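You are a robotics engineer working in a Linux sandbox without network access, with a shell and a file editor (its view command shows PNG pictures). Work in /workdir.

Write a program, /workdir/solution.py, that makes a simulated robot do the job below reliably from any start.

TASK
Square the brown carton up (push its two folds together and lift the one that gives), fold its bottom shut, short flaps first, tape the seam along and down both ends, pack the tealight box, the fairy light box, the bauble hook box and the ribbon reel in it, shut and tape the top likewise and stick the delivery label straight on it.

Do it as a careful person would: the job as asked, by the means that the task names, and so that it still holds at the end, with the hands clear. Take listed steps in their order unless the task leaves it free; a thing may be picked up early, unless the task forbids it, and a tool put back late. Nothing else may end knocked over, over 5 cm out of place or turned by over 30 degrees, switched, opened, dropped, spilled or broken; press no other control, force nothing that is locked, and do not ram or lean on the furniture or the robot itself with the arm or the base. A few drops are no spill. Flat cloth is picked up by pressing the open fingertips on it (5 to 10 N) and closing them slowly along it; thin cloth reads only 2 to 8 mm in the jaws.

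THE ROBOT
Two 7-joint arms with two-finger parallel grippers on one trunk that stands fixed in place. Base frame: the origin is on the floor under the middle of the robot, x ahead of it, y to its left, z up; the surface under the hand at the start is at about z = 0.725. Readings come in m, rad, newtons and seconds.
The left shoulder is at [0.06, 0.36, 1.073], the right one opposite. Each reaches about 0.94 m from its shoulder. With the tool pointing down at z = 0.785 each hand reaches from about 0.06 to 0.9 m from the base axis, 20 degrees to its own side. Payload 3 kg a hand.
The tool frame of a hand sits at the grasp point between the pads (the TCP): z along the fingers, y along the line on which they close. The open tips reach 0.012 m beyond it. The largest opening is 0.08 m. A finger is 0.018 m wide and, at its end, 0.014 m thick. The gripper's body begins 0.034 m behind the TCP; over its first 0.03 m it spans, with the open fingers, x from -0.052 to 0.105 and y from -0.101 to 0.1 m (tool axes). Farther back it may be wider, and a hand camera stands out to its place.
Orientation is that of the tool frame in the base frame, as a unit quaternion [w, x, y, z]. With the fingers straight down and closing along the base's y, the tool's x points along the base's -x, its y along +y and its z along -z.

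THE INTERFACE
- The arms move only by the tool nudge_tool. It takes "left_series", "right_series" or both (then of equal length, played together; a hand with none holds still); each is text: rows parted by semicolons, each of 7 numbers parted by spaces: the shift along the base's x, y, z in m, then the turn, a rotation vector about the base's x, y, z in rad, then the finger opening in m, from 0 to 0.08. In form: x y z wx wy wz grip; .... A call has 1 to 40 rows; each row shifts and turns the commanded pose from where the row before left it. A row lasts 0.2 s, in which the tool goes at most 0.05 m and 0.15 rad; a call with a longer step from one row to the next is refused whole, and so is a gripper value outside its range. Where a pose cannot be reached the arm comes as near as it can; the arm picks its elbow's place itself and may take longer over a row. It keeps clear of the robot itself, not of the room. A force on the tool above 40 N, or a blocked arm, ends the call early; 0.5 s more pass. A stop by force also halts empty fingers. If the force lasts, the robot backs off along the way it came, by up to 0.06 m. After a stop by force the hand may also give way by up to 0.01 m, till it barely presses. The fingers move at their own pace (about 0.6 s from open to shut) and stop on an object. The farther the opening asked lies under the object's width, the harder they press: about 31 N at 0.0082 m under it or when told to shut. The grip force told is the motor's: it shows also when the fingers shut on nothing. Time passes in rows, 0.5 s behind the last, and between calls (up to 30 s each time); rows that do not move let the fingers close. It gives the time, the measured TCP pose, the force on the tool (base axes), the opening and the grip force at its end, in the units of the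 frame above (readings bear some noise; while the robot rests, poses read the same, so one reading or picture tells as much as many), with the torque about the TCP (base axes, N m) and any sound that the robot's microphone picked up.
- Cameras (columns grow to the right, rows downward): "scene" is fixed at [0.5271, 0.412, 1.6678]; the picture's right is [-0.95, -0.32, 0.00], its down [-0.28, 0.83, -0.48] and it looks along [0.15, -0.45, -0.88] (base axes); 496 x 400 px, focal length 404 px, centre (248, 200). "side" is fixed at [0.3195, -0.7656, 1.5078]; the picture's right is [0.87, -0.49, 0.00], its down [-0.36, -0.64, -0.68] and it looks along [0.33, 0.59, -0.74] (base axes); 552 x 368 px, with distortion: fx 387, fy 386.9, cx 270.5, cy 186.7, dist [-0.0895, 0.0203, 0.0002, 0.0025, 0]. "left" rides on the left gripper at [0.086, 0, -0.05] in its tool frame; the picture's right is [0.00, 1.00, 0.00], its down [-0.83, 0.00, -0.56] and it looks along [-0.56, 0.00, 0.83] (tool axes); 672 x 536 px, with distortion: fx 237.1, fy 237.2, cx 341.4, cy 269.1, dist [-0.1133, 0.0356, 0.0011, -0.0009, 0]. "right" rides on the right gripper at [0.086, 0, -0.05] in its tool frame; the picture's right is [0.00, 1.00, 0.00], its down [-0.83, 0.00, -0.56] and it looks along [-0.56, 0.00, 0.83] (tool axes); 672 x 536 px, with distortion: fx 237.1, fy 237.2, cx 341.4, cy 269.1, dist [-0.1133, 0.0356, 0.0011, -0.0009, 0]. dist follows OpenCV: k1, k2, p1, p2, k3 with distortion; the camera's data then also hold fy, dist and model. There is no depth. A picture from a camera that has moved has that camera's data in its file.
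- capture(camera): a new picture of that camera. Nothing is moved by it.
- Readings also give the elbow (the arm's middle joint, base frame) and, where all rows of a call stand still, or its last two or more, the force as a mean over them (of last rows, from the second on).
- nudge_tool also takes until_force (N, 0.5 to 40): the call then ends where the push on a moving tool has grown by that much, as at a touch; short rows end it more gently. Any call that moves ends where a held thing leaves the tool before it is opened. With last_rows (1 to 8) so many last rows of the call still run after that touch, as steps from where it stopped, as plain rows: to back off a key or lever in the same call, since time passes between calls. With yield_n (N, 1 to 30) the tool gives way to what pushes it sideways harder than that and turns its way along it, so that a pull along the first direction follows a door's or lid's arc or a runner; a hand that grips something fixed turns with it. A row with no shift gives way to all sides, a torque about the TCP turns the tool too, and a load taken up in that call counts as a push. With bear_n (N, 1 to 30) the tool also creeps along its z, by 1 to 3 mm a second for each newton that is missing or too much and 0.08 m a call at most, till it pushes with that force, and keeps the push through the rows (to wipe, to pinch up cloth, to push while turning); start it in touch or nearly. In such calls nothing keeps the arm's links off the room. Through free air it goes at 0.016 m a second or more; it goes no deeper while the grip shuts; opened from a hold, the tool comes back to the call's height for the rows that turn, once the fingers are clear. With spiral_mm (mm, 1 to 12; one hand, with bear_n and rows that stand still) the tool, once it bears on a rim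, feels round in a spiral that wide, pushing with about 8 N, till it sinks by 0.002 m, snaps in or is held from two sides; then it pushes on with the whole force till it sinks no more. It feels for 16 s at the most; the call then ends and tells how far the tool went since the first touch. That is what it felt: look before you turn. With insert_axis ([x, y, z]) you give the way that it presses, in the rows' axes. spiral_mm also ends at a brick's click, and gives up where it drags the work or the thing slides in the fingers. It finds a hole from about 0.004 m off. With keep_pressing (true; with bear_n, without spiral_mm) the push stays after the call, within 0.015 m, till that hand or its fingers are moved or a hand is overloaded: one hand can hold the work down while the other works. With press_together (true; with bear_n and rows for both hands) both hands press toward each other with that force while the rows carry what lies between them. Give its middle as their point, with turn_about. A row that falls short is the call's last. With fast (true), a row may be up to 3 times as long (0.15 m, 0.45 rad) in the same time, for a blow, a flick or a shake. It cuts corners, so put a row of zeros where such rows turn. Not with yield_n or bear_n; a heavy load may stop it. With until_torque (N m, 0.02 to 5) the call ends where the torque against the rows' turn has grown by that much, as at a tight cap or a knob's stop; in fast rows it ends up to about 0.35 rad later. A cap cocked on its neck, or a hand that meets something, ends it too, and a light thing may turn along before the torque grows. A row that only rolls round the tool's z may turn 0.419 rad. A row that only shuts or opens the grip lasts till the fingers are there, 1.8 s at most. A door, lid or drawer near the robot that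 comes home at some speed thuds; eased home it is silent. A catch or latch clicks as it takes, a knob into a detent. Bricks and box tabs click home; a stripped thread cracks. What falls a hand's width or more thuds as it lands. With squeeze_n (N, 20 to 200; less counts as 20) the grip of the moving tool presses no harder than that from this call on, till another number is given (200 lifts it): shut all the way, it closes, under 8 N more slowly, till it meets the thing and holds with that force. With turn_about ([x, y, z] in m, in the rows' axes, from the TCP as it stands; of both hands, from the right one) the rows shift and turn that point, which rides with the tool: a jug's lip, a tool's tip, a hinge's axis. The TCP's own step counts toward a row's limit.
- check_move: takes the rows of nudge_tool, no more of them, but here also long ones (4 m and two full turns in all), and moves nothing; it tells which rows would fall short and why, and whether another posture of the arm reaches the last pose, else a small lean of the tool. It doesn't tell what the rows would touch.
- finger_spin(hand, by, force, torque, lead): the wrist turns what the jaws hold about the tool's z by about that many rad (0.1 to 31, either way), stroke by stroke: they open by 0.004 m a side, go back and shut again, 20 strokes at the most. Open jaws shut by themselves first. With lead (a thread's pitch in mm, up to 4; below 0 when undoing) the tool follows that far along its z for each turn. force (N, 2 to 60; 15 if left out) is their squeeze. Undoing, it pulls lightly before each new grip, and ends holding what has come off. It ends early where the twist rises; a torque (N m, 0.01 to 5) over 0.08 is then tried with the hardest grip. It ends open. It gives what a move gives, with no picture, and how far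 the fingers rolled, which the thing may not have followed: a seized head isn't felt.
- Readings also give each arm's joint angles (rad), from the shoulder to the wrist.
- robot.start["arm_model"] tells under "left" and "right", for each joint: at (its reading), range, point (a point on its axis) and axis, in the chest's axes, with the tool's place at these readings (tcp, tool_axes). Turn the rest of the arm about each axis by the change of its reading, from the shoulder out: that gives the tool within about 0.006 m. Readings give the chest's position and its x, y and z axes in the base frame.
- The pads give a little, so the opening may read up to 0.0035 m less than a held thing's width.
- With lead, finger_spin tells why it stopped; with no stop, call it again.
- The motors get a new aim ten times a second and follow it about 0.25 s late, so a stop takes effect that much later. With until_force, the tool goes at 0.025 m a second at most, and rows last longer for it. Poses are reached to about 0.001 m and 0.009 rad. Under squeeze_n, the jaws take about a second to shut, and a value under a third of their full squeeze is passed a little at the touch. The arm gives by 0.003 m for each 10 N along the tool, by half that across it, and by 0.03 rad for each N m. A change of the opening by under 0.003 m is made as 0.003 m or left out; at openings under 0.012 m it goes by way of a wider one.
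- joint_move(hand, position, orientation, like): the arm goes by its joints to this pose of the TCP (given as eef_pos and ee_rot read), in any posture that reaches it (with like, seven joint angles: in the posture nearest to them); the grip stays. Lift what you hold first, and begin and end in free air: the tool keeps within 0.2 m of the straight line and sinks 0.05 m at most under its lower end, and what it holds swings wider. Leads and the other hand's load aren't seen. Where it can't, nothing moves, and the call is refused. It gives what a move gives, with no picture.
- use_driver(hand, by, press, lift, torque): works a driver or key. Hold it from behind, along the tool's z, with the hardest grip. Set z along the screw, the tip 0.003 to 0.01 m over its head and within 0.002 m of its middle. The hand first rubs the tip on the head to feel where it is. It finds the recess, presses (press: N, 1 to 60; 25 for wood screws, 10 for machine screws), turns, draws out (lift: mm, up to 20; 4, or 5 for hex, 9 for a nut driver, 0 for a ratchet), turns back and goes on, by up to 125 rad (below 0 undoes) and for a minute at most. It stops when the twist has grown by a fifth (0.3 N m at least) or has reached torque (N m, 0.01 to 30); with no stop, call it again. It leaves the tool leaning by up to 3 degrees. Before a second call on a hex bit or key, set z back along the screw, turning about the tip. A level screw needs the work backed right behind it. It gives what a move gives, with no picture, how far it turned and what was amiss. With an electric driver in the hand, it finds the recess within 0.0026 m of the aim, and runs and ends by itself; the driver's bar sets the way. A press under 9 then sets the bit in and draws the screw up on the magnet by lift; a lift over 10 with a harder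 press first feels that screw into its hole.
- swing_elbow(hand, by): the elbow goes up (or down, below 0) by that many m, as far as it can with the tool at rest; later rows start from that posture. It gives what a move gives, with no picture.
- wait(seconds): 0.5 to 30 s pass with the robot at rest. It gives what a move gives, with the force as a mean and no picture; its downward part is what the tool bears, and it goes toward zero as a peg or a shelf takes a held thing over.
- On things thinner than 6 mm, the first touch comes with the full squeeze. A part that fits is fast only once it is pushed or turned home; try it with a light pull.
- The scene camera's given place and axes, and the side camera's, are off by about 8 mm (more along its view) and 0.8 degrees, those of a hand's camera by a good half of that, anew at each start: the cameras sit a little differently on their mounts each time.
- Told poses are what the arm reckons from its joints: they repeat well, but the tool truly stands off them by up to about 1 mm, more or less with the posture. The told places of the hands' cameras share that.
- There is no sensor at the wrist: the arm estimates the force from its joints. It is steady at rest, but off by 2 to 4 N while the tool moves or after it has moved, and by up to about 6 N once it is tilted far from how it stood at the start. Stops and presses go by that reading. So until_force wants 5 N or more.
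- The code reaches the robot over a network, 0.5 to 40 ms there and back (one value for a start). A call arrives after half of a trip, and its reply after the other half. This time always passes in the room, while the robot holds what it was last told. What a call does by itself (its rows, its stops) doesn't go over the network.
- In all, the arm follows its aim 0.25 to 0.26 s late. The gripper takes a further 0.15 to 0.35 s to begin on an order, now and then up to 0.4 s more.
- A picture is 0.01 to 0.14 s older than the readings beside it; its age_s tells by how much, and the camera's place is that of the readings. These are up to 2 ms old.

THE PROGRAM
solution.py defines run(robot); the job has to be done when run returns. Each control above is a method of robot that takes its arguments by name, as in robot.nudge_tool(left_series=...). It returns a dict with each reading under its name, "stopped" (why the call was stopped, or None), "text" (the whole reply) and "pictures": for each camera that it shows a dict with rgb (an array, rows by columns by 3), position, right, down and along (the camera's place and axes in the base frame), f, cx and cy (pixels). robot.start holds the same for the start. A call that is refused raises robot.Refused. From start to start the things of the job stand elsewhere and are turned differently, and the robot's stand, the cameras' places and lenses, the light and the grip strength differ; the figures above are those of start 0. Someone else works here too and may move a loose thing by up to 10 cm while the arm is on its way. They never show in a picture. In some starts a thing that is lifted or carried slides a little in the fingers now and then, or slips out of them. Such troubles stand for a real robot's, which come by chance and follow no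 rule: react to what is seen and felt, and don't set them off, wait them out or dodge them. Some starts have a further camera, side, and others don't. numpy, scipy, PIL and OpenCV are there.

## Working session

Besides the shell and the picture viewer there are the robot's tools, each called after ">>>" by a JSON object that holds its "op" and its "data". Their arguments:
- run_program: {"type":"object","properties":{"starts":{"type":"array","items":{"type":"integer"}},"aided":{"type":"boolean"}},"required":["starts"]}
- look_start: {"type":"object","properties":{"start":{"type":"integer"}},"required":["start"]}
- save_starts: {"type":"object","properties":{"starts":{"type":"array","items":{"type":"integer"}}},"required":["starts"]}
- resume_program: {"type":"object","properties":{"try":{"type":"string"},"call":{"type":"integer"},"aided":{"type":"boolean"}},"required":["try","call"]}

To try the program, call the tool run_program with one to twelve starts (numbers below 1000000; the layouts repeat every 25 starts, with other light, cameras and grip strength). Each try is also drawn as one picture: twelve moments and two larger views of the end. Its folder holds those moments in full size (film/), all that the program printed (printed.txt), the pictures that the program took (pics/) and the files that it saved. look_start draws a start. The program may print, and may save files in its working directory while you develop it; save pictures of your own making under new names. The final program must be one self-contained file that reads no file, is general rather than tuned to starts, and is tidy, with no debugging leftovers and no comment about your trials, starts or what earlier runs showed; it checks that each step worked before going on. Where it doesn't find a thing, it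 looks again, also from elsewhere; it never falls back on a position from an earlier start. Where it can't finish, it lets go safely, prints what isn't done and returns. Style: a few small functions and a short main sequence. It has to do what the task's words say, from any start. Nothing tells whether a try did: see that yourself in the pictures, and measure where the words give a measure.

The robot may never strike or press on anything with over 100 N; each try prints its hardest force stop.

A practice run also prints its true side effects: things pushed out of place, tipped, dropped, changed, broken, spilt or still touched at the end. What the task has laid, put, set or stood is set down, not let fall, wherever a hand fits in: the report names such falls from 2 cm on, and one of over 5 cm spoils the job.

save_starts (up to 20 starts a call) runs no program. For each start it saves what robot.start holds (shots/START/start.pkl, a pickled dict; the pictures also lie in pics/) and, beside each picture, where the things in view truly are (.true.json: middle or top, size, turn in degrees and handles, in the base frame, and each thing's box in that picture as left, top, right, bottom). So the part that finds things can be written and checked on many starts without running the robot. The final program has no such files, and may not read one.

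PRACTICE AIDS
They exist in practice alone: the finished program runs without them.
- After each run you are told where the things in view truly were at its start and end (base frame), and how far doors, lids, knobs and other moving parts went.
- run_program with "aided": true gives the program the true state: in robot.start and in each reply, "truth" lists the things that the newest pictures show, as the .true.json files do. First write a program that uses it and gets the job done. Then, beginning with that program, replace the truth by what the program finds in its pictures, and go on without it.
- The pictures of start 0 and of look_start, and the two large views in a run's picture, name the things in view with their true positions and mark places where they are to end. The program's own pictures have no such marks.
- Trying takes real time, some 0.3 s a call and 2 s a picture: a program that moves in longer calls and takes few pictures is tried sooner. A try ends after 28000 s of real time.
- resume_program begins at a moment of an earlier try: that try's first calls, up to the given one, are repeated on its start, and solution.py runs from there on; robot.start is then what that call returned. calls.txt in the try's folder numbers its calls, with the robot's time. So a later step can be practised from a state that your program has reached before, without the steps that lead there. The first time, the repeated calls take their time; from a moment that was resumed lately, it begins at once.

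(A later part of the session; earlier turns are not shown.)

```bash
cd /workdir && sed -n 1,430p src/4_steps.py
```

```text
# ---------------------------------------------------------------- looking round

# Places (x, y, z, yaw, lean) of the left hand, which the right hand mirrors; the second round is for what is still missing.
SURVEY = [[(0.56, 0.2, 1.08, 0, 0), (0.62, 0.12, 1.04, -70, 0), (0.56, 0.07, 1.02, 50, 10), (0.66, 0.09, 1.04, -150, 18)],
          [(0.68, 0.3, 1.06, -90, 0), (0.7, 0.1, 1.06, 0, 10), (0.5, 0.12, 1.06, 0, 0)]]


def both(pose_of, *args):
    """Mirrored ways for the two hands, from a function of the side and each of the values."""
    return {hand: [pose_of(s, *values) for values in zip(*args)] for hand, s in SIDE.items()}


def park(bench, *hands):
    """Bring the hands to their places beside the work, with the arms in the plain posture."""
    arms = bench.arms
    rest = {hand: Pose(vec(0.64, -0.04 + 0.46 * SIDE[hand], 1.06), DOWN, 0.08) for hand in hands}
    try:
        arms.travel(**rest)
    except Trouble:
        if min(arms.goal[hand].p[2] for hand in hands) < 1.0:
            raise
    for hand in hands:
        if arms.tangled(hand, 0.8) or np.linalg.norm(arms.goal[hand].p - rest[hand].p) > 0.01:
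            print('   untangle', hand, arms.readings[hand + '_joint angles']) #D
            arms.untangle(hand, rest[hand])


def form_in(stance):
    """The form of a carton that has just come into the stance."""
    return vec(15 * (stance == ON_END), 0, 0, 0, 0)


def find_stance(bench, views):
    """After a turn that went wrong, the carton may be a quarter further on or back."""
    options = []
    for stance, form in [(bench.stance, bench.form)] + [(s, form_in(s)) for s in (bench.stance + 1, bench.stance - 1)]:
        if FLAT <= stance <= UPRIGHT:
            bench.stance, bench.form = stance, form
            options.append((bench.sight('carton', views, None, form, SEARCH['carton'][2]).quality - 0.2 * bool(options), stance, form))
    _, bench.stance, bench.form = max(options, key=lambda option: option[0])


def survey(bench):
    """Look over the table from several places and find all that is on it."""
    missing = [name for name in COLOURS if name not in bench.stowed and name not in [held for held, _ in bench.arms.held.values()]]
    views = []
    for places in SURVEY:
        for x, y, z, yaw, lean in places:
            bench.arms.move(**{hand: [Pose(vec(x, s * (y + 0.12) - 0.12, z), aim(s * yaw, lean, 180), 0.08)] for hand, s in SIDE.items()})
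            views += [bench.view(hand) for hand in SIDE]
        if not bench.spot:
            bench.calibrate(views)
        elif 'carton' in missing:
            find_stance(bench, views)
        missing = [name for name in missing if not bench.find(name, views, SEARCH[name][2])]
        if not missing:
            break
    for name in missing:
        print(f'The {name} is not to be seen on the table.')
        if name != 'carton':
            bench.spot.pop(name, None)
    require('carton' not in missing, 'the carton is not found')
    if bench.home is None:
        bench.home = bench.spot.get('tape gun')


def approach(bench, name, height=1.06, **hover):
    """Bring the hands to poses near the thing and look, until it is seen to have stayed as it was."""
    require(name in bench.spot, f'the {name} is not found')
    for _ in range(4):
        spot, form = bench.spot[name], bench.form
        bench.arms.travel(spot, height, **hover)
        moved = apart(spot, bench.look(name, *hover))
        require(abs(bench.form - form).max() < 25, 'the carton or a flap does not stand as it should')
        if moved < 0.012:
            return bench.spot[name]
        require(name not in GOODS, f'the {name} has been moved')
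        height = 0
    raise Trouble(f'the {name} keeps moving')


def close_in(bench, name, hand, hover, near):
    """Look at the thing from above and again from close by, as it may be moved meanwhile."""
    spot = approach(bench, name, 0.98, **{hand: hover})
    bench.arms.move(spot, **{hand: [near]}, step=0.03)
    if not bench.stays(name, hand):
        spot = approach(bench, name, 0, **{hand: hover})
        bench.arms.move(spot, **{hand: [near]}, step=0.03)
    return spot


def inspect_carton(bench):
    """Look at the squared carton from both sides."""
    level = MIDDLE[bench.stance] + 0.23
    return approach(bench, 'carton', **{hand: tip((-0.02, 0.21 * s, level), aim(-90 * s, 12, 90 * s), 0.08)
                                        for hand, s in SIDE.items()})


# ---------------------------------------------------------------- squaring the carton

def room_to_open(spot, others):
    """How much room the flat carton and the hands at its folds have at a spot."""
    zones = [((-0.128, -FOLD, 0), (0.128, FOLD, 2)), ((-0.105, -FOLD - 0.045, 0), (0.105, FOLD + 0.035, 2)),
             ((-0.02, -FOLD - 0.085, 0), (0.02, FOLD + 0.04, 2))]
    return gap(seen_from(spot, others), zones)


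def slide_flat(bench, goal):
    arms = bench.arms
    press = tip((0, -0.035, TABLE + 0.025), DOWN, 0.08)
    spot = approach(bench, 'carton', 0.95, right=shifted(press, 0.18 * Z))
    arms.move(spot, right=[press])
    arms.shift('right', -0.025 * Z, until_force=6)
    press.p[2] = arms.goal['right'].p[2]
    arms.move(spot + 1.05 * (goal - spot), right=[press], step=0.008, turn=2, bear_n=8)
    arms.shift('right', 0.22 * Z)
    bench.spot['carton'] = goal
    bench.look('carton', 'right')


def make_room(bench):
    """Slide the flat carton, under the fingertips, to where both its folds are free."""
    offsets = itertools.product((-0.005, 0.015), np.arange(-0.08, 0.1, 0.01), range(-12, 13, 4))
    spots = [WORK * (1, 1, 0) + offset for offset in offsets]
    for _ in range(8):
        here, others = bench.spot['carton'], bench.points('carton')
        goal = max(spots, key=lambda spot: min(room_to_open(spot, others), 0.03) - 0.05 * apart(spot, WORK))
        room = room_to_open(goal, others)
        print('   room', round(room, 3), goal, here.round(3), round(room_to_open(here, others), 3)) #D
        if room < 0.012:
            nearest = min(GOODS.keys() & bench.spot, key=lambda name: room_to_open(goal, bench.points_of(name)))
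            require(move_aside(bench, nearest, 0.16), f'the {nearest} cannot be moved out of the way')
        elif apart(here, goal) < 0.04 and room_to_open(here, others) > min(room, 0.02) - 0.01:
            return
        else:
            slide_flat(bench, goal)
    raise Trouble('there is no room to open the carton')


def on_folds(opening, rise, left_lean, right_lean, slide, lift, squeeze):
    """A finger edge of each hand in the groove of a fold, for a carton opened and tipped by these angles."""
    hinge = vec(0, FOLD - LENGTH + slide, TABLE + CARD + lift)
    left = hinge + LENGTH * vec(0, cos(rise), sin(rise)) + 0.0007 * max(0, cos(opening)) * Z
    right = hinge + WIDTH * vec(0, -cos(opening - rise), sin(opening - rise))
    right -= vec(0, 0.001 * sin(opening), 0.0025 * max(0, cos(opening)))
    inward = squeeze * (right - left) / np.linalg.norm(right - left)
    poses = []
    for point, R in ((left + inward, aim(90, left_lean, 90)), (right - inward, aim(-90, right_lean, -90))):
        poses.append(tip(point - FINGER * R[:, 0], R, 0.05))
    return poses


def follow_folds(arms, keys, first_spot, last_spot):
    """Carry the carton between its folds through the keys, each being the arguments of on_folds."""
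    ways = []
    for share in np.linspace(0, 1, 5 * len(keys) - 4)[1:]:
        key = [np.interp(share, np.linspace(0, 1, len(keys)), column) for column in zip(*keys)]
        ways.append([placed(first_spot + share * (last_spot - first_spot), pose) for pose in on_folds(*key)])
    arms.move(left=[left for left, _ in ways], right=[right for _, right in ways], step=0.01, turn=3)


def feel_table(arms, hand):
    """Touch the table with the finger's edge; returns how far that stands off its told height."""
    arms.shift(hand, -0.016 * Z, until_force=6, step=0.001)
    p, R, _ = arms.goal[hand]
    arms.shift(hand, 0.002 * Z)
    return np.clip(p[2] + TIP * R[2, 2] - FINGER * abs(R[2, 0]) - TABLE - 0.0002, -0.002, 0.002) * Z


def open_up(bench):
    """Push the folds together, lift the one that gives, bend the corners past square and stand the carton on end."""
    arms = bench.arms
    left, right = on_folds(2, 0, 10, 15, 0, 0, -0.007)
    spot = approach(bench, 'carton', 0.95, left=shifted(left, 0.13 * Z), right=shifted(right, 0.13 * Z))
    arms.move(spot, left=[shifted(left, 0.008 * Z)], right=[shifted(right, 0.008 * Z)], step=0.03)
    errors = [feel_table(arms, hand) for hand in SIDE]
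    print('   table', errors) #D
    for opening, squeeze in ((2, -0.007), (2, 0.006), (6, 0.006), (6, 0.011), (10, 0.009), (15, 0.005)):
        left, right = map(shifted, on_folds(opening, 0, 10, 15, 0, 0, squeeze), errors)
        arms.move(spot, left=[left], right=[right], step=0.003)
        print('   open', opening, arms.force('left'), arms.force('right')) #D
    raised, bent = (35, 0, 15, 15, 0, 0.045, 0.002), (135, 43, 80, 32, -0.04, 0.008, 0.002)
    follow_folds(arms, [(15, 0, 10, 15, 0, 0, 0.005), (35, 0, 15, 15, 0, 0.008, 0.002), raised], spot, spot)
    print('   raised', arms.force('left'), arms.force('right')) #D
    goal = vec(*at(WORK, 0.0365 * Y)[:2], WORK[2])
    follow_folds(arms, [raised, (55, 0, 37, 15, -0.02, 0.045, 0.002), (85, 14, 55, 21, -0.04, 0.03, 0.002),
                        (110, 25, 73, 25, -0.04, 0.015, 0.002), bent], spot, goal)
    arms.wait(20)
    print('   bent', arms.force('left'), arms.force('right')) #D
    follow_folds(arms, [bent, (115, 62, 45, 48, 0, 0.008, 0.002), (100, 74, 25, 58, 0.03, 0.003, 0.002),
                        (90, 78, 15, 58, 0.04, 0.0005, 0.002), (84, 76, 15, 56, 0.04, 0.0005, 0.002)], goal, goal)
    left, right = arms.goal['left'], arms.goal['right']
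    arms.move(left=[shifted(left, vec(0, 0.02, 0.03))], right=[shifted(right, vec(0, -0.025, 0.02))], step=0.01)
    arms.move(left=[shifted(left, vec(0, 0.08, 0.06))], right=[shifted(right, vec(0, -0.06, 0.13))])
    check_turn(bench)


def check_turn(bench):
    """See that the carton stands at the work place in its next stance."""
    bench.stance += 1
    bench.spot['carton'], bench.form = WORK, form_in(bench.stance)
    inspect_carton(bench)


def square_up(bench):
    if bench.stance == FLAT:
        make_room(bench)
        fetch_goods(bench)
        open_up(bench)


# For each stance: the hands' roll at the start, the grip from the carton's middle, and the wrists' lean.
ROLLS = {ON_END: (-90, vec(0, 0, 0.046), 0), BOTTOM_UP: (-35, vec(-0.046, 0, 0), 0),
         ON_OTHER_END: (-90, vec(-0.026, 0, 0.038), 12)}


def on_wall(side, point, spare, lean, roll=0):
    """The open fingertips so far off a long wall, beside the point, the wrist raised by the lean."""
    reach = WIDTH / 2 + CARD + FINGER * sin(lean) + spare
    return tip(point + side * reach * Y, rot(Y, roll) @ aim(90 * side, 90 - lean, 90 * side), 0.08 if lean else 0.06)


def slide_carton(bench, goal):
    """Move the squared carton over the table between both hands."""
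    def clasp(side, spare, lift=0):
        return on_wall(side, (rim(bench) - 0.025 + lift) * Z, spare, 25)

    arms = bench.arms
    spot = approach(bench, 'carton', **{hand: clasp(s, 0.07, 0.08) for hand, s in SIDE.items()})
    arms.move(spot, **both(clasp, [0.025]))
    arms.move(spot, **both(clasp, [-0.006]), step=0.005)
    print('   slide', spot.round(3), goal.round(3), arms.force('left'), arms.force('right')) #D
    arms.move(goal, **both(clasp, [-0.006, 0.015]), step=0.008, turn=2)
    arms.move(goal, **both(clasp, [0.05], [0.08]))
    bench.spot['carton'] = goal
    inspect_carton(bench)
    park(bench, *SIDE)


def roll_over(bench):
    """Take the carton by its long walls between both hands, turn it by a quarter and set it down."""
    arms = bench.arms
    start, offset, lean = ROLLS[bench.stance]
    hold = -0.008 if lean else -0.006
    first = MIDDLE[bench.stance] * Z + offset
    last = MIDDLE[bench.stance + 1] * Z + rot(Y, 90) @ offset

    def clasp(side, point, turned, spare):
        return on_wall(side, point, spare, lean, start + turned)

    def swing(side, share):
        """The light carton turns in the air; with only its top flaps open it tips close over the table."""
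        height = (first[2] - TABLE) * cos(90 * share) + (last[2] - TABLE) * sin(90 * share) + 0.015 if lean else 0.225
        point = vec(first[0] + share * (last[0] - first[0]), 0, TABLE + height)
        return placed(spot + share * (WORK - spot), clasp(side, point, 90 * share, hold))

    spot = approach(bench, 'carton', **{hand: clasp(s, first + 0.06 * Z, 0, 0.08) for hand, s in SIDE.items()})
    arms.move(spot, **both(clasp, [first], [0], [0.025]))
    arms.move(spot, **both(clasp, [first], [0], [hold]), step=0.005)
    print('   clasp', lean, hold, arms.force('left'), arms.force('right')) #D
    require(arms.force('left')[1] - arms.force('right')[1] > 4, 'the hands did not meet the carton')
    arms.move(**both(swing, np.linspace(0, 1, 17)), step=0.02)
    print('   turned', arms.force('left'), arms.force('right'), arms.heard); arms.heard = '' #D
    arms.move(WORK, **both(clasp, [last + 0.015 * Z], [90], [hold]), step=0.02)
    arms.move(WORK, **both(clasp, [last - 0.0005 * Z] * 2, [90, 90], [hold, 0.015]), step=0.005)
    arms.move(WORK, **both(clasp, [last + 0.03 * Z], [90], [0.07]))
    check_turn(bench)


def stand(bench, stance):
    square_up(bench)
    while bench.stance < stance:
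        roll_over(bench)
    require(bench.stance == stance, 'the carton has turned too far')


# ---------------------------------------------------------------- flaps

def rim(bench):
    """The height of the long flaps' creases."""
    return MIDDLE[bench.stance] + HEIGHT / 2


def on_flap(bench, out, angle, radius, R, grip, inside=False):
    """The fingertips against a flap that stands at the angle (0 upright, 90 shut), so far from its crease."""
    is_long = abs(out[1])
    crease = out * (WIDTH if is_long else LENGTH) / 2 + (rim(bench) - (0 if is_long else STEP)) * Z
    face = (out * cos(angle) + Z * sin(angle)) * (-1 if inside else 1)
    along = Z * cos(angle) - out * sin(angle)
    bulk = FINGER * abs(face @ R[:, 0]) + (0.012 + grip / 2) * abs(face @ R[:, 1])
    if not inside:
        overhang = max(0, face @ R[:, 2]) / max(0.3, -along @ R[:, 2]) if angle < 0 else 0
        bulk += CARD / 2 + (FLAP - radius) * overhang
    return tip(crease + radius * along + bulk * face, R, grip)


def from_side(side, lean):
    return aim(-90 * side, lean, 90 * side)


def from_end(side, angle=0):
    """The left hand works the near short flap and the right hand the far one, leaning back where that is far out."""
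    return aim(0, 33, 180) if side > 0 else aim(180, np.interp(angle, (-60, -15), (12, 0)), 180)


def expect_flaps(bench, flaps, angles):
    bench.form = bench.form.copy()
    bench.form[flaps] = angles


def sweep(bench, pose_of, first, last, back, hold, wide=0):
    """Both hands swing a pair of flaps, so that their pushes cancel, and hold them until the creases have set."""
    arms = bench.arms
    start = {hand: shifted(pose_of(s, first), -s * wide * X) for hand, s in SIDE.items()}
    spot = approach(bench, 'carton', **{hand: shifted(pose, 0.1 * Z) for hand, pose in start.items()})
    arms.move(spot, **{hand: [pose] for hand, pose in start.items()}, step=0.03)
    arms.move(spot, **both(pose_of, np.linspace(first, last, 18)), step=0.012)
    print('   swept', arms.force('left'), arms.force('right')) #D
    arms.wait(hold)
    arms.move(spot, **both(pose_of, np.linspace(last, back, 6)[1:]), step=0.02)
    arms.move(**{hand: [shifted(arms.goal[hand], vec(0, y * s, 0.09)) for y in (0, 0.09)] for hand, s in SIDE.items()})


def spread_long_flaps(bench):
    def push(side, angle):
        radius, lean = np.interp(angle, (-100, -60, 0), (0.047, 0.051, 0.066)), np.interp(angle, (-35, 9), (14, 23))
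        return on_flap(bench, side * Y, angle, radius, from_side(side, lean), 0.04, True)

    if bench.form[LONG].max() > -30:
        sweep(bench, push, 9, -100, -35, 3)
        expect_flaps(bench, LONG, SPLAYED[LONG])


def spread_short_flaps(bench):
    def push(side, angle):
        R = aim(0, np.interp(angle, (-50, 0), (22, 33)), 180) if side > 0 else from_end(side)
        return on_flap(bench, -side * X, angle, np.interp(angle, (-85, 0), (0.05, 0.066)), R, 0, True)

    if bench.form[SHORT].max() > -25:
        sweep(bench, push, 12, -85, -25, 5)
        expect_flaps(bench, SHORT, SPLAYED[SHORT])


def open_flaps(bench):
    """Bend the top flaps outward, out of the packing hand's way."""
    spread_long_flaps(bench)
    spread_short_flaps(bench)
    inspect_carton(bench)


def fold_short_flaps(bench):
    def push(side, angle):
        return on_flap(bench, -side * X, angle, np.interp(angle, (20, 115), (0.058, 0.045)), from_end(side, angle), 0)

    splayed = bench.form[SHORT].min() < -12
    sweep(bench, push, -58 if splayed else -15, 108, 35, 15, 0.025 * splayed)
    expect_flaps(bench, SHORT, 62)
    inspect_carton(bench)


def fold_long_flaps(bench):
    """The right hand keeps both short flaps down until the left has folded a long one over them."""
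    arms = bench.arms

    def push(side, angle, lean=45):
        return on_flap(bench, side * Y, angle, np.interp(angle, (30, 90), (0.059, 0.045)), from_side(side, lean), 0.05)

    def beside(side):
        return [shifted(push(side, -62), vec(0, 0.05 * side, 0.06)), shifted(push(side, -62), vec(0, 0.02 * side, -0.004))]

    hold = tip((0, -0.045, rim(bench) - 0.002), aim(90), 0.08)
    spot = approach(bench, 'carton', left=shifted(beside(1)[0], 0.06 * Z), right=shifted(hold, 0.12 * Z))
    arms.move(spot, right=[shifted(hold, 0.055 * Z)], left=beside(1))
    arms.move(spot, right=[hold], step=0.01)
    print('   hold', arms.force('right')) #D
    arms.move(spot, left=[push(1, angle) for angle in range(-62, 59, 6)], step=0.01)
    arms.move(spot, right=[shifted(hold, 0.1 * Z), shifted(beside(-1)[0], 0.06 * Z), *beside(-1)])
    arms.move(spot, left=[push(1, angle, np.interp(angle, (58, 90), (45, 8))) for angle in range(62, 91, 4)], step=0.01)
    arms.shift('left', -0.004 * Z, step=0.003)
    print('   A down', arms.force('left')) #D
    arms.move(spot, right=[push(-1, angle) for angle in range(-62, 95, 6)], step=0.01)
    arms.wait(8)
    arms.move(spot, **both(lambda s, angle: push(s, angle, 8 if s > 0 else 45), range(90, 19, -10)), step=0.012)
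    arms.move(**{hand: [shifted(arms.goal[hand], vec(0, 0.06 * s, 0.08))] for hand, s in SIDE.items()})
    expect_flaps(bench, slice(1, 5), (89, 89, 48, 48))
    inspect_carton(bench)


def shut_flaps(bench):
    """Short flaps first; the long ones are spread beforehand, as the hands need their room."""
    if bench.form[SHORT].min() < 40:
        spread_long_flaps(bench)
        fold_short_flaps(bench)
    if bench.form[LONG].min() < 25:
        fold_long_flaps(bench)


# ---------------------------------------------------------------- tape

# The hand leans back until the handle's tail all but rests against it, so that the nose cannot droop.
GUN_GRASP = Pose(HANDLE, aim(0, 20, 180), 0.05)
NOSE = GUN_GRASP.R.T @ (ROLLER - HANDLE)     # the roller in the tool frame


def with_gun(point, tilt):
    """The pose that has the gun's roller at the point, its nose swung from straight down toward the robot."""
    R = rot(Y, tilt) @ aim(-90, 90, -90) @ DOWN @ GUN_GRASP.R
    return Pose(np.asarray(point, float) - R @ NOSE, R, None)


def gun_way(start, end, *via, step=0.04, lag=1.0):
    """Poses, one for each row, that turn the gun evenly while its roller goes by way of the points, with a lag above 1 late."""
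    points = np.array([start.p + start.R @ NOSE, *via, end.p + end.R @ NOSE])
    lengths = np.r_[0, np.linalg.norm(np.diff(points, axis=0), axis=1).cumsum()]
    count = int(np.ceil(max(lag * lengths[-1] / step, Rotation.from_matrix(end.R @ start.R.T).magnitude() / 0.11)))
    return [pose._replace(p=vec(*(np.interp(length, lengths, axis) for axis in points.T)) - pose.R @ NOSE)
            for length, pose in zip(lengths[-1] * np.linspace(0, 1, count + 1)[1:] ** lag, between('right', start, end, count))]


def take_gun(bench):
    arms = bench.arms
    spot = close_in(bench, 'tape gun', 'right', shifted(GUN_GRASP._replace(R=DOWN), 0.14 * Z), shifted(GUN_GRASP, 0.06 * Z))
    arms.move(spot, right=[shifted(GUN_GRASP, 0.01 * Z)], step=0.03)
    arms.move(spot, right=[GUN_GRASP], step=0.004)
    print('   at gun', arms.force('right'), off(arms)) #D
    arms.hold('right', 'tape gun', GUN_GRASP, 200)
    arms.shift('right', 0.03 * Z, step=0.015)
    print('   gun', arms.width('right'), arms.readings['right_finger_force'], off(arms)) #D
    require(0.018 < arms.width('right') < 0.026, 'the tape gun is not well in the hand')
```

```bash
cd /workdir && sed -n 431,940p src/4_steps.py
```

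```text
def put_gun_back(bench):
    """Carry the gun to its place the short way, over the carton if that is between."""
    arms, spot, start = bench.arms, bench.spot['carton'], bench.arms.goal['right']
    x, y, z = seen_from(spot, start.p + start.R @ NOSE)
    level = max(z, bench.points_of('carton')[:, 2].max() + 0.045)
    via = at(spot, [(x, y, level), (max(x, -0.02), -0.18, level)]) if y > -0.18 else ()
    arms.move(right=gun_way(start, placed(bench.home, shifted(GUN_GRASP, 0.035 * Z)), *via), step=0.049, turn=30)
    arms.move(bench.home, right=[shifted(GUN_GRASP, 0.0005 * Z)], step=0.006)
    print('   gun back', arms.width('right'), arms.force('right'), off(arms), arms.heard); arms.heard = '' #D
    arms.let_go('right', 0.05)
    arms.shift('right', 0.15 * Z)
    bench.spot['tape gun'] = bench.home
    bench.look('tape gun', 'right')


def press_flaps(bench):
    """Hold both long flaps down at their near end, with a fingertip of the left hand on each."""
    def press(angle):
        radius = np.interp(angle, (35, 90), (0.058, 0.05))
        half = WIDTH / 2 - radius * sin(angle) + CARD / 2 * cos(angle)
        return tip((-0.058, 0, rim(bench) + radius * cos(angle) + CARD / 2 * sin(angle)), aim(0, 12, 180), min(0.08, 2 * half))

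    spot = approach(bench, 'carton', left=shifted(press(35), 0.07 * Z))
    bench.arms.move(spot, left=[press(35)])
    bench.arms.move(spot, left=[press(angle) for angle in range(40, 91, 5)], step=0.006)
    bench.arms.shift('left', -0.01 * Z, step=0.003)
    print('   pressed', bench.arms.force('left')) #D


def run_tape(bench):
    """Up the far wall, along the seam and down the near wall, while the left hand holds the flaps shut."""
    arms, spot = bench.arms, bench.spot['carton']
    top, end = rim(bench) + CARD / 2, LENGTH / 2 + CARD

    def roll(*keys, first=()):
        """Each key is the roller's x, its height over the top, the gun's tilt and the roller's step in a row."""
        way = [arms.goal['right'], *first]
        for x, z, tilt, step in keys:
            way += gun_way(way[-1], placed(spot, with_gun((x, 0, top + z), tilt)), step=step)
        arms.move(right=way[1:], step=0.049, turn=30)
        print('   roll', np.round(keys[-1], 3), len(way), arms.force('right'), arms.readings['right_moment'][1], arms.width('right'), off(arms), arms.heard); arms.heard = '' #D

    beside = gun_way(arms.goal['right'], placed(spot, with_gun((end + 0.035, -0.12, top - 0.04), -5)), at(spot, (end + 0.04, -0.26, top - 0.04)), lag=1.5)
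    roll((end + 0.032, -0.047, 6, 0.04), (end + 0.018, -0.047, 10, 0.008), (end + 0.003, -0.043, 10, 0.004), first=beside)
    roll((end - 0.004, 0, 10, 0.004), (end - 0.005, 0.012, 10, 0.004), (end - 0.012, 0.016, 6, 0.002), (end - 0.04, 0.008, -4, 0.002))
    steady = tip((0.02, 0.054, top - 0.006), from_side(1, 25), 0.07)
    arms.shift('left', 0.06 * Z)
    arms.move(spot, left=[tip((-0.05, 0.22, top + 0.09), aim(0, 12, 180)), shifted(steady, vec(0, 0.15, 0.08)),
                          shifted(steady, 0.06 * Z), shifted(steady, 0.018 * Z)])
    arms.move(spot, left=[steady], step=0.004)
    print('   steady', arms.force('left')) #D
    roll((0, 0.0075, -6, 0.008), (0.008 - end, 0.0075, -6, 0.008))
    roll((-end, 0.012, -6, 0.004), (-end - 0.006, 0.013, -30, 0.002), (-end - 0.015, 0.007, -62, 0.002),
         (-end - 0.015, -0.004, -62, 0.004), (-end - 0.003, -0.007, -62, 0.004))
    roll((-end + 0.001, -0.033, -62, 0.004))
    roll((-end - 0.005, -0.042, -42, 0.001), (-end - 0.009, -0.044, -30, 0.0007))
    roll((-end - 0.045, -0.044, -30, 0.009))
    expect_flaps(bench, slice(1, 5), 90)
    put_gun_back(bench)
    arms.shift('left', 0.1 * Z)


def is_taped(bench):
    """Whether the flaps lie shut and the tape is seen all along the seam and on both end walls."""
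    if bench.form[LONG].min() < 75:
        return False
    arms, top, end = bench.arms, rim(bench) + CARD / 2, LENGTH / 2 + CARD
    spot = inspect_carton(bench)
    views = [bench.view(hand) for hand in SIDE]
    for hand, pose in (('left', tip((-0.2, 0, top + 0.05), aim(0))), ('right', tip((0.17, 0, top + 0.05), aim(180, 12, 180)))):
        back = arms.goal[hand]
        arms.travel(spot, top + 0.12, **{hand: pose})
        views.append(bench.view(hand))
        arms.travel(height=top + 0.12, **{hand: back})
    stretches = [(views, (-0.1, 0, top), (0.1, 0, top)), (views[2:3], (-end, 0, top - 0.012), (-end, 0, top - 0.034)),
                 (views[3:], (end, 0, top - 0.012), (end, 0, top - 0.034))]
    shares = [np.any([view.shows_tape(at(spot, np.linspace(first, last, 20)), rot(Z, spot[2]) @ Y) for view in views], axis=0).mean()
              for views, first, last in stretches]
    print('   taped', np.round(shares, 2), [int(v.shows_tape(at(spot, np.linspace((x, 0, top - 0.0105), (x, 0, top - 0.0795), 70)), rot(Z, spot[2]) @ Y).sum()) + 10 for v, x in zip(views[2:], (-end, end))]) #D
    return min(shares) > 0.85


def tape(bench):
    if not is_taped(bench):
        tidy_up(bench)
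        shut_flaps(bench)
        park(bench, 'right')
        press_flaps(bench)
        take_gun(bench)
        run_tape(bench)
        require(is_taped(bench), 'the tape does not cover the seam and both ends')


# ---------------------------------------------------------------- goods

# Where each good goes: how far from its middle it is held and with what lean it is picked up;
# then the fingertips in the carton, the lean about the jaws' line and the lean along the carton.
Slot = namedtuple('Slot', 'offset pick_lean point lean tilt')
SLOTS = {'tealight box': Slot(0.03, 8, (0.024, -0.026, TABLE + 0.055), 22, 16),
         'fairy light box': Slot(0.025, 3, (-0.027, -0.024, TABLE + 0.056), 22, -16),
         'bauble hook box': Slot(0.008, 3, (0.002, 0.025, TABLE + 0.062), 3, 0),
         'ribbon reel': Slot(0, 20, (0.002, -0.037, TABLE + 0.066), 20, 0)}
Grasp = namedtuple('Grasp', 'hand pose width')


def grasp_on(size, hand, turn, lean, tilt=0, skew=0, offset=0, depth=0.011):
    """A pinch on the top of a good, in its own frame; a positive lean raises the hand camera."""
    length, width, height = size
    width = length if turn % 180 == 90 else width
    R = rot(Z, turn + skew) @ rot(X, tilt) @ aim(0, lean)
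    point = rot(Z, turn) @ vec(-offset, 0, TABLE + height - depth)
    return Grasp(hand, tip(point, R, min(0.08, width + 0.026 + abs(skew) / 2000)), width)


def turns_for(size, quarters):
    length, width, _ = size
    return range(0, 360, 20 if length == width else 90 if quarters and length < 0.07 else 180)


def packing_grasps(bench, name):
    size, slot = bench.size(name), SLOTS[name]
    return [grasp_on(size, 'left', turn, slot.pick_lean, offset=slot.offset) for turn in turns_for(size, False)]


def carrying_grasps(size):
    """All kinds of grasp, the plainest first."""
    length, width, height = size
    slants = [(0, 0)] if length == width else [(0, 0), (0, 15), (0, -15), (12, 0), (-12, 0), *itertools.product((12, -12), (15, -15))]
    return [grasp_on(size, hand, turn, lean, tilt, skew, depth=min(height / 2, height - 0.016))
            for hand in SIDE for tilt, skew in slants for lean in (0, -12, -22, -28, 15, 25, 35, 45, 55)
            for turn in turns_for(size, True) if skew == 0 or turn % 180 == 0]


def feasible(grasps, spot, others):
    """Those of the grasps on a good at the spot that are within reach and have room, with that room."""
    for grasp in grasps:
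        hand, pose = grasp.hand, placed(spot, grasp.pose)
        twist = swing_and_twist(hand, pose.R)[3] * SIDE[hand]
        slack = 0.8 - np.linalg.norm(wrist(hand, pose)[1])
        if slack > 0 and -215 < twist < 95:
            room = min(hand_gap(hand, shifted(pose, lift * Z), others) for lift in (0, 0.04, 0.08))
            if room > 0.002:
                yield grasp, min(room, 0.012, 0.002 + 0.3 * slack)


def backdrop(bench, name, spot):
    """Points on whatever may stand behind the thing."""
    back = max(0.9, at(spot, bench.shape(name)[0])[..., 0].max()) + 0.02
    return cloud([slab(vec(back, spot[1] - 0.2, TABLE), 0.4 * Y, vec(0.1, 0, 0.25), 0.001 * X)], 0.02)


def packing_scene(bench, name):
    """Points on what will stand round the good when its turn comes."""
    others = bench.points('carton', name, *list(GOODS)[:list(GOODS).index(name)])
    return np.concatenate([others, at(WORK, cloud(carton_shape(UPRIGHT, SPLAYED)))])


def choose_grasp(bench, name, grasps, *avoid):
    """The roomiest of the grasps that the arm reaches, if any."""
    spot = bench.spot[name]
    options = feasible(grasps, spot, np.concatenate([bench.points(name), backdrop(bench, name, spot), *avoid]))
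    for grasp, _ in sorted(options, key=lambda option: -option[1])[:40]:
        if bench.arms.reaches(grasp.hand, bench.arms.route(grasp.hand, placed(spot, grasp.pose), 0.98)):
            return grasp
    return None


def pick(bench, name, grasp):
    arms, hand = bench.arms, grasp.hand
    spot = close_in(bench, name, hand, shifted(grasp.pose, 0.1 * Z), shifted(grasp.pose, 0.025 * Z))
    arms.move(spot, **{hand: [grasp.pose]}, step=0.013)
    arms.hold(hand, name, grasp.pose, 25)
    arms.shift(hand, 0.05 * Z, step=0.025)
    print('   picked', name, arms.width(hand), grasp.width) #D
    require(abs(arms.width(hand) - grasp.width) < 0.013, f'the {name} is not well in the hand')


def set_down(bench, hand, spot):
    arms, (name, grasp) = bench.arms, bench.arms.held[hand]
    arms.travel(spot, max(TABLE + 0.12, arms.goal[hand].p[2]), **{hand: shifted(grasp, 0.012 * Z)})
    arms.shift(hand, -0.02 * Z, until_force=6, step=0.004)
    arms.let_go(hand, grasp.grip)
    arms.shift(hand, 0.12 * Z)
    bench.spot[name] = spot


def free_spot(bench, name, grasp, limit):
    """A spot left of the limit that the carrying hand reaches and from which the good can be packed, if any."""
    others, later, here = bench.points(name), packing_scene(bench, name), bench.spot[name]
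    outline = np.concatenate(bench.shape(name)[0])
    box = [(outline.min(axis=0), outline.max(axis=0) + Z)]
    spots = [vec(x, y, here[2] + turn) for x in np.arange(0.6, 0.81, 0.02) for turn in range(-100, 101, 20)
             for y in np.arange(0.08, 0.35 if grasp.hand == 'left' else 0.19, 0.02)]
    spots = [spot for spot in spots if (at(spot, outline).min(axis=0) > (0.57, limit, 0)).all()]
    for spot in sorted(spots, key=lambda spot: 0.3 * apart(spot, here) - min(spot[1], 0.25) + max(spot[0], 0.72)):
        if gap(seen_from(spot, others), box) > 0.02 and all(any(room > 0.005 for _, room in feasible(grasps, spot, scene))
                                                            for grasps, scene in (([grasp], others), (packing_grasps(bench, name), later))):
            stops = ((here, 0.22), (here, 0.1), (spot, 0.1), (spot, 0), (spot, 0.32))
            if bench.arms.reaches(grasp.hand, [shifted(placed(place, grasp.pose), lift * Z) for place, lift in stops]):
                return spot
    return None


def move_aside(bench, name, limit):
    """Carry a good to a better spot; returns whether there is a way to."""
    park(bench, *SIDE)
    grasp = choose_grasp(bench, name, carrying_grasps(bench.size(name)))
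    goal = grasp and free_spot(bench, name, grasp, limit)
    print('   bring', name, grasp and (grasp.hand, swing_and_twist(grasp.hand, placed(bench.spot[name], grasp.pose).R).round()), goal) #D
    if goal is None:
        return False
    pick(bench, name, grasp)
    set_down(bench, grasp.hand, goal)
    bench.look(name, grasp.hand)
    park(bench, grasp.hand)
    return True


def fetch_goods(bench):
    """While the carton lies flat, fetch the goods that the packing hand could not take later."""
    for name in [name for name in GOODS if name in bench.spot]:
        spot = bench.spot[name]
        scene = np.concatenate([packing_scene(bench, name), backdrop(bench, name, spot)])
        if not any(feasible(packing_grasps(bench, name), spot, scene)):
            move_aside(bench, name, bench.spot['carton'][1] + FOLD + 0.05)


def over_slot(name, lift):
    slot = SLOTS[name]
    return tip(slot.point + lift * Z, rot(Y, -slot.tilt) @ aim(90, slot.lean, 90), 0.08)


def put_in(bench, name):
    arms = bench.arms
    park(bench, 'right')
    grasp = choose_grasp(bench, name, packing_grasps(bench, name))
    if not grasp and move_aside(bench, name, 0.05):
        grasp = choose_grasp(bench, name, packing_grasps(bench, name))
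    require(grasp, f'the {name} cannot be gripped')
    pick(bench, name, grasp)
    spot = approach(bench, 'carton', 0.98, left=over_slot(name, 0.17))
    arms.move(spot, left=[over_slot(name, 0.06)], step=0.03)
    arms.move(spot, left=[over_slot(name, bench.size(name)[2] - GOODS[name][2])], step=0.005, until_force=9)
    print('   in', arms.force('left'), arms.goal['left'].p[2] - over_slot(name, 0).p[2], arms.width('left')) #D
    arms.let_go('left', arms.width('left') + 0.015)
    del bench.spot[name]
    arms.shift('left', 0.035 * Z, step=0.015)
    arms.move(spot, left=[over_slot(name, 0.17)._replace(grip=None)])


def is_packed(bench, name):
    """Whether the good is seen in the carton, on its floor or on other goods."""
    x, y, _ = approach(bench, 'carton', 0.98, left=over_slot(name, 0.17))
    views, inside = [bench.view('left')], (x - 0.1, x + 0.1, y - 0.07, y + 0.07)
    return bench.find_lie(name, views, inside, levels=(0.007, 0.043)) > 0.7


def pack(bench, name):
    if name in bench.spot:
        put_in(bench, name)
    require(is_packed(bench, name), f'the {name} is not seen in the carton')
    bench.stowed.add(name)


# ---------------------------------------------------------------- a fallen tape gun

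TAIL = vec(-0.168, *HANDLE[1:])          # gripped here, the gun swings nose down
TAIL_TO_NOSE = 0.285
BAY = vec(0.75, -0.39, 0)                # free space beside the work place


def gun_boxes(lie):
    return [(prism.min(axis=(0, 1)), prism.max(axis=(0, 1))) for prism in gun_shape(lie)]


def gun_body(lie):
    """Points on all of the gun but its tail."""
    points = cloud(gun_shape(lie))
    return points[points[:, 0] > TAIL[0] + 0.04]


def tail_grasps(lie):
    return [Grasp('right', Pose(in_lie(lie, TAIL), rot(X, tilt) @ aim(turn, lean, 180), 0.05), 0.022)
            for tilt in (0, 14, -14) for lean in (0, 20, -20, 35, -35) for turn in (0, 180)]


def fingertips_at(point):
    """Ways to bring the shut fingertips to a point, from all sides."""
    return [Grasp('right', tip(point, aim(toward + turn, lean, toward), 0), 0)
            for lean in (10, 25, 38, 48) for toward in range(0, 360, 30) for turn in (180, 0)]


def lay_gun(bench):
    """Let the gun hang from its tail, turn it, and lay it down in the bay from its nose on, hub up."""
    arms, (x, y, z), R = bench.arms, *bench.arms.goal['right'][:2]
    turn = 0 if arms.held['right'][1].R[:, 1] @ LIES[bench.lie['tape gun']][0] @ Y > 0 else 180

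    def raised(angle):
        arc = TAIL_TO_NOSE * vec(1.15 * (1 - cos(angle)), 0, sin(angle))
        return Pose(TAIL + arc, aim(turn, np.interp(angle, (0, 40), (15, 50)), 180), None)

    hanging = at(BAY, (-0.03, TAIL[1], 1.13))
    way = [Pose(point, R, None) for point in (vec(x, y, max(z, 1.0)), vec(min(x, 0.82), *hanging[1:]), hanging)]
    arms.move(right=[*way, Pose(hanging, aim(turn), None)], step=0.015, turn=5)
    print('   hanging', arms.width('right'), arms.force('right'), arms.readings['right_moment']) #D
    arms.move(BAY, right=[raised(angle) for angle in range(70, -1, -5)], step=0.012, turn=5, squeeze_n=200)
    print('   laid', arms.width('right'), arms.force('right'), arms.readings['right_moment'], arms.heard); arms.heard = '' #D
    arms.let_go('right', 0.05)
    arms.shift('right', 0.15 * Z)
    bench.lie['tape gun'], bench.spot['tape gun'] = HUB_UP, BAY


def lift_gun(bench):
    """Take a gun that lies flat by its tail and lay it down afresh, if the tail is free."""
    lie = bench.lie['tape gun']
    grasp = lie <= HUB_DOWN and choose_grasp(bench, 'tape gun', tail_grasps(lie), at(bench.spot['tape gun'], gun_body(lie)))
    if grasp:
        pick(bench, 'tape gun', grasp)
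        lay_gun(bench)
    return grasp


def uncover_gun(bench):
    """Slide the carton to the left, off a gun that lies behind it or leans on it."""
    here, others = bench.spot['carton'], bench.points('carton', 'tape gun')
    outline = [((-LENGTH / 2, -WIDTH / 2, 0), (LENGTH / 2, WIDTH / 2, 2))]
    least = min(0.01, gap(seen_from(here, others), outline) - 0.003)
    spots = (vec(*at(here, far * Y)[:2], here[2]) for far in np.arange(0, 0.05 - here[1], 0.01))
    free = list(itertools.takewhile(lambda spot: gap(seen_from(spot, others), outline) > least, spots))
    if len(free) > 4:
        slide_carton(bench, free[-1])
    return len(free) > 4


def tip_gun_over(bench):
    """Push a gun that stands on edge at the top of its roll, if it has room to fall flat."""
    arms, spot, lie, others = bench.arms, bench.spot['tape gun'], bench.lie['tape gun'], bench.points('tape gun')
    for push in (-LIES[lie][0] @ Z, LIES[lie][0] @ Z) if lie > HUB_DOWN else ():
        falls = [vec(*at(spot, far * push)[:2], spot[2]) for far in (0.05, 0.11)]
        clear = falls[1][0] > 0.6 and min(gap(seen_from(fall, others), gun_boxes(lie)) for fall in falls) > -0.01
        touch = clear and choose_grasp(bench, 'tape gun', fingertips_at((TABLE + 0.083) * Z - 0.056 * push),
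                                       bench.points_of('tape gun'), others - 0.09 * rot(Z, spot[2]) @ push)
        if touch:
            spot = approach(bench, 'tape gun', 0.98, right=shifted(touch.pose, 0.1 * Z))
            way = [shifted(touch.pose, far * push + up * Z) for far, up in ((0, 0), (0.014, 0), (0.036, 0.016), (0.09, 0.02))]
            arms.move(spot, right=way[:1], step=0.02)
            arms.move(spot, right=way[1:], step=0.005)
            print('   tipped', arms.force('right'), arms.heard); arms.heard = '' #D
            arms.shift('right', 0.15 * Z)
            return True
    return False


def roomy_spot(bench, touch):
    """Where near by the hand can drag the gun so that it has more room, and its tail too."""
    here, others, lie = bench.spot['tape gun'], bench.points('tape gun'), bench.lie['tape gun']
    body = gun_body(lie)

    def merit(spot):
        way = [here + share * (spot - here) for share in (0, 0.3, 0.6, 1)]
        rooms = [gap(seen_from(place, others), gun_boxes(lie)) for place in way]
        squeeze = min(0, min(rooms) - min(rooms[0], 0.005), *(hand_gap('right', placed(place, touch), others) for place in way))
        grasps = feasible(tail_grasps(lie)[:10], spot, np.concatenate([others, backdrop(bench, 'tape gun', spot), at(spot, body)]))
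        gain = 0.3 * rooms[-1] if lie > HUB_DOWN else max([0] + [0.01 + room for _, room in grasps])
        return gain + min(rooms[-1], 0.02) + 3 * squeeze - 0.08 * apart(spot, BAY)

    spots = [vec(x, y, here[2]) for x in np.arange(0.63, max(0.86, here[0] - 0.05), 0.035) for y in np.arange(-0.53, 0, 0.035)]
    return max((spot for spot in spots if 0.03 < apart(spot, here) < 0.18), key=merit, default=BAY)


def drag_gun(bench):
    """Press on the gun's roll, or else on its nose or its tail, and draw it toward a better spot."""
    arms, lie = bench.arms, bench.lie['tape gun']
    roll, _, _, nose = gun_shape(lie)
    tops = [(vec(0, -0.008, TAIL[2]), roll[..., 2].max(), nose), (ROLLER, nose[..., 2].max(), roll), (TAIL, TAIL[2], roll)]
    for point, height, other_part in tops[:1 if lie > HUB_DOWN else 3]:
        touches = fingertips_at(vec(*in_lie(lie, point)[:2], height))
        touch = choose_grasp(bench, 'tape gun', touches, at(bench.spot['tape gun'], cloud([other_part])))
        if touch:
            spot = approach(bench, 'tape gun', 0.98, right=shifted(touch.pose, 0.11 * Z))
            draw = (roomy_spot(bench, touch.pose) - spot) * (1, 1, 0)
            print('   poke', lie, point.round(3), spot.round(3), swing_and_twist('right', placed(spot, touch.pose).R).round()) #D
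            arms.move(spot, right=[shifted(touch.pose, 0.03 * Z)], step=0.02)
            require(arms.shift('right', -0.045 * Z, until_force=7, step=0.004), 'the hand did not meet the tape gun')
            arms.shift('right', -0.004 * Z)
            arms.shift('right', draw, step=0.008)
            print('   dragged', draw.round(3), arms.force('right')) #D
            arms.shift('right', 0.15 * Z)
            return True
    return False


def tidy_up(bench):
    """Make sure that the gun lies in its place, also after it has slipped from the hand, and the carton in the work place."""
    for _ in range(10):
        spot = bench.spot.get('tape gun')
        hub_up = spot is not None and bench.lie['tape gun'] == HUB_UP
        if hub_up and apart(spot, bench.home) < 0.03:
            if apart(bench.spot['carton'], WORK) > 0.03:
                slide_carton(bench, WORK)
            return
        park(bench, *SIDE)
        near = hub_up and min(apart(spot, bench.home), apart(spot, BAY)) < 0.08
        if near and choose_grasp(bench, 'tape gun', [Grasp('right', GUN_GRASP, 0.022)]):
            take_gun(bench)
            put_gun_back(bench)
        else:
            remedies = [uncover_gun] if spot is None else [lift_gun, tip_gun_over, drag_gun, uncover_gun]
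            require(any(remedy(bench) for remedy in remedies), 'the tape gun cannot be reached')
            park(bench, 'right')
            survey(bench)
    raise Trouble('the tape gun is not in its place')


# ---------------------------------------------------------------- label

LABEL_PLACE = vec(-0.02, 0.03, 0)        # on the top's left half, its long side along the seam


def flat_hand(point, slope, grip=None):
    """Fingers one above the other, pointing along x and down by the slope."""
    return tip(point, aim(90, 90 - slope, 180), grip)


def peel_label(bench):
    """Pinch the end that juts out from the feeder and lift the label off."""
    arms = bench.arms
    end = vec(-LABEL[0] / 2, 0, FEEDER)
    spot = approach(bench, 'label', right=flat_hand(end + (-0.04, 0, 0.11), 55, 0.03))
    for slope in range(33, 58, 5):
        way = [flat_hand(end + offset, slope) for offset in ((-0.022, 0, 0), (0.012, 0, 0), (0.019, 0, 0.007), (-0.002, 0, 0.08))]
        if arms.reaches('right', [placed(spot, pose) for pose in way]):
            break
    print('   slope', slope, spot) #D
    arms.move(spot, right=way[:1])
    arms.move(spot, right=way[1:3], step=0.008)
    arms.hold('right', 'label', way[2], 200)
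    arms.move(spot, right=way[3:], step=0.005)
    arms.move(spot, right=[flat_hand(end + (-0.03, 0, 0.16), 45)], step=0.02)
    left_behind = bench.sight('label', [bench.view('right')], spot, bench.form)
    if left_behind.quality > CLEAR and apart(left_behind.spot, spot) < 0.01:
        arms.let_go('right', 0.03)
        raise Trouble('the label has stayed on the feeder')


def lay_label(bench):
    """Lay the label down from its far end; the left hand pins that while the right lets go."""
    arms = bench.arms
    top, strip = rim(bench) + CARD / 2, LABEL[0] / 3
    far = LABEL_PLACE + vec(LABEL[0] / 2, 0, top)

    def lay(share):
        slopes = vec(52 * (1 - share) ** 2, 46 * (1 - share), 35 + 15 * share)
        back = vec(strip, strip, 0.02) @ np.c_[-cos(slopes), 0 * slopes, sin(slopes)]
        return flat_hand(far + back, slopes[2])

    pin = tip(far + (-0.012, 0.022, 0.002), aim(90, 70, 90), 0)
    spot = approach(bench, 'carton', left=shifted(pin, vec(0, 0.12, 0.05)))
    arms.travel(spot, top + 0.15, right=flat_hand((0.1, -0.2, top + 0.14), 50))
    arms.move(spot, right=[shifted(lay(0), 0.06 * Z)])
    arms.move(spot, right=[lay(0)], step=0.02)
    bench.stowed.add('label')
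    del arms.held['right']
    arms.move(spot, right=[lay(share) for share in np.linspace(0.125, 1, 8)], step=0.004)
    arms.move(spot, left=[shifted(pin, 0.025 * Z)], step=0.03)
    arms.move(spot, left=[pin], step=0.004)
    print('   pinned', arms.force('left')) #D
    arms.let_go('right', 0.008)
    arms.move(spot, right=[shifted(lay(1), vec(-0.03, 0, 0.018)), shifted(lay(1), vec(-0.07, 0, 0.065))], step=0.005)
    arms.move(spot, left=[shifted(pin, 0.03 * Z), shifted(pin, vec(0, 0.15, 0.08))])
    park(bench, *SIDE)


def label_on_top(bench):
    """The spot at which the label is seen on the carton's top."""
    spot = inspect_carton(bench)
    views, top = [bench.view(hand) for hand in SIDE], (spot[0] - 0.11, spot[0] + 0.11, spot[1] - 0.08, spot[1] + 0.08)
    seen = bench.sight('label', views, vec(*at(spot, LABEL_PLACE)[:2], spot[2]), bench.form, top, rim(bench) + CARD / 2 - FEEDER)
    require(seen.quality > 0.85, 'the label is not seen on the carton')
    return seen.spot


def rub_label(bench, spot):
    arms, top = bench.arms, rim(bench) + CARD / 2
    dabs = [tip((x, 0, top), aim(0), 0.035) for x in np.linspace(LABEL[0] / 3, -LABEL[0] / 3, 3)]
    park(bench, 'left')
    arms.travel(spot, top + 0.1, right=shifted(dabs[0], 0.03 * Z))
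    for dab in dabs:
        arms.move(spot, right=[shifted(dab, z * Z) for z in (0.03, 0.008)], step=0.02)
        arms.move(spot, right=[shifted(dab, -0.004 * Z)] * 2, step=0.004)
        print('   dab', arms.force('right')) #D
        arms.shift('right', 0.034 * Z)


def stick_label(bench):
    if 'label' not in bench.stowed:
        if 'right' not in bench.arms.held:
            peel_label(bench)
        lay_label(bench)
    rub_label(bench, label_on_top(bench))
    skew = wrap(label_on_top(bench)[2] - bench.spot['carton'][2], 90)
    print('   label skew', skew) #D
    require(abs(skew) < 10, 'the label is not straight')
    park(bench, *SIDE)
```

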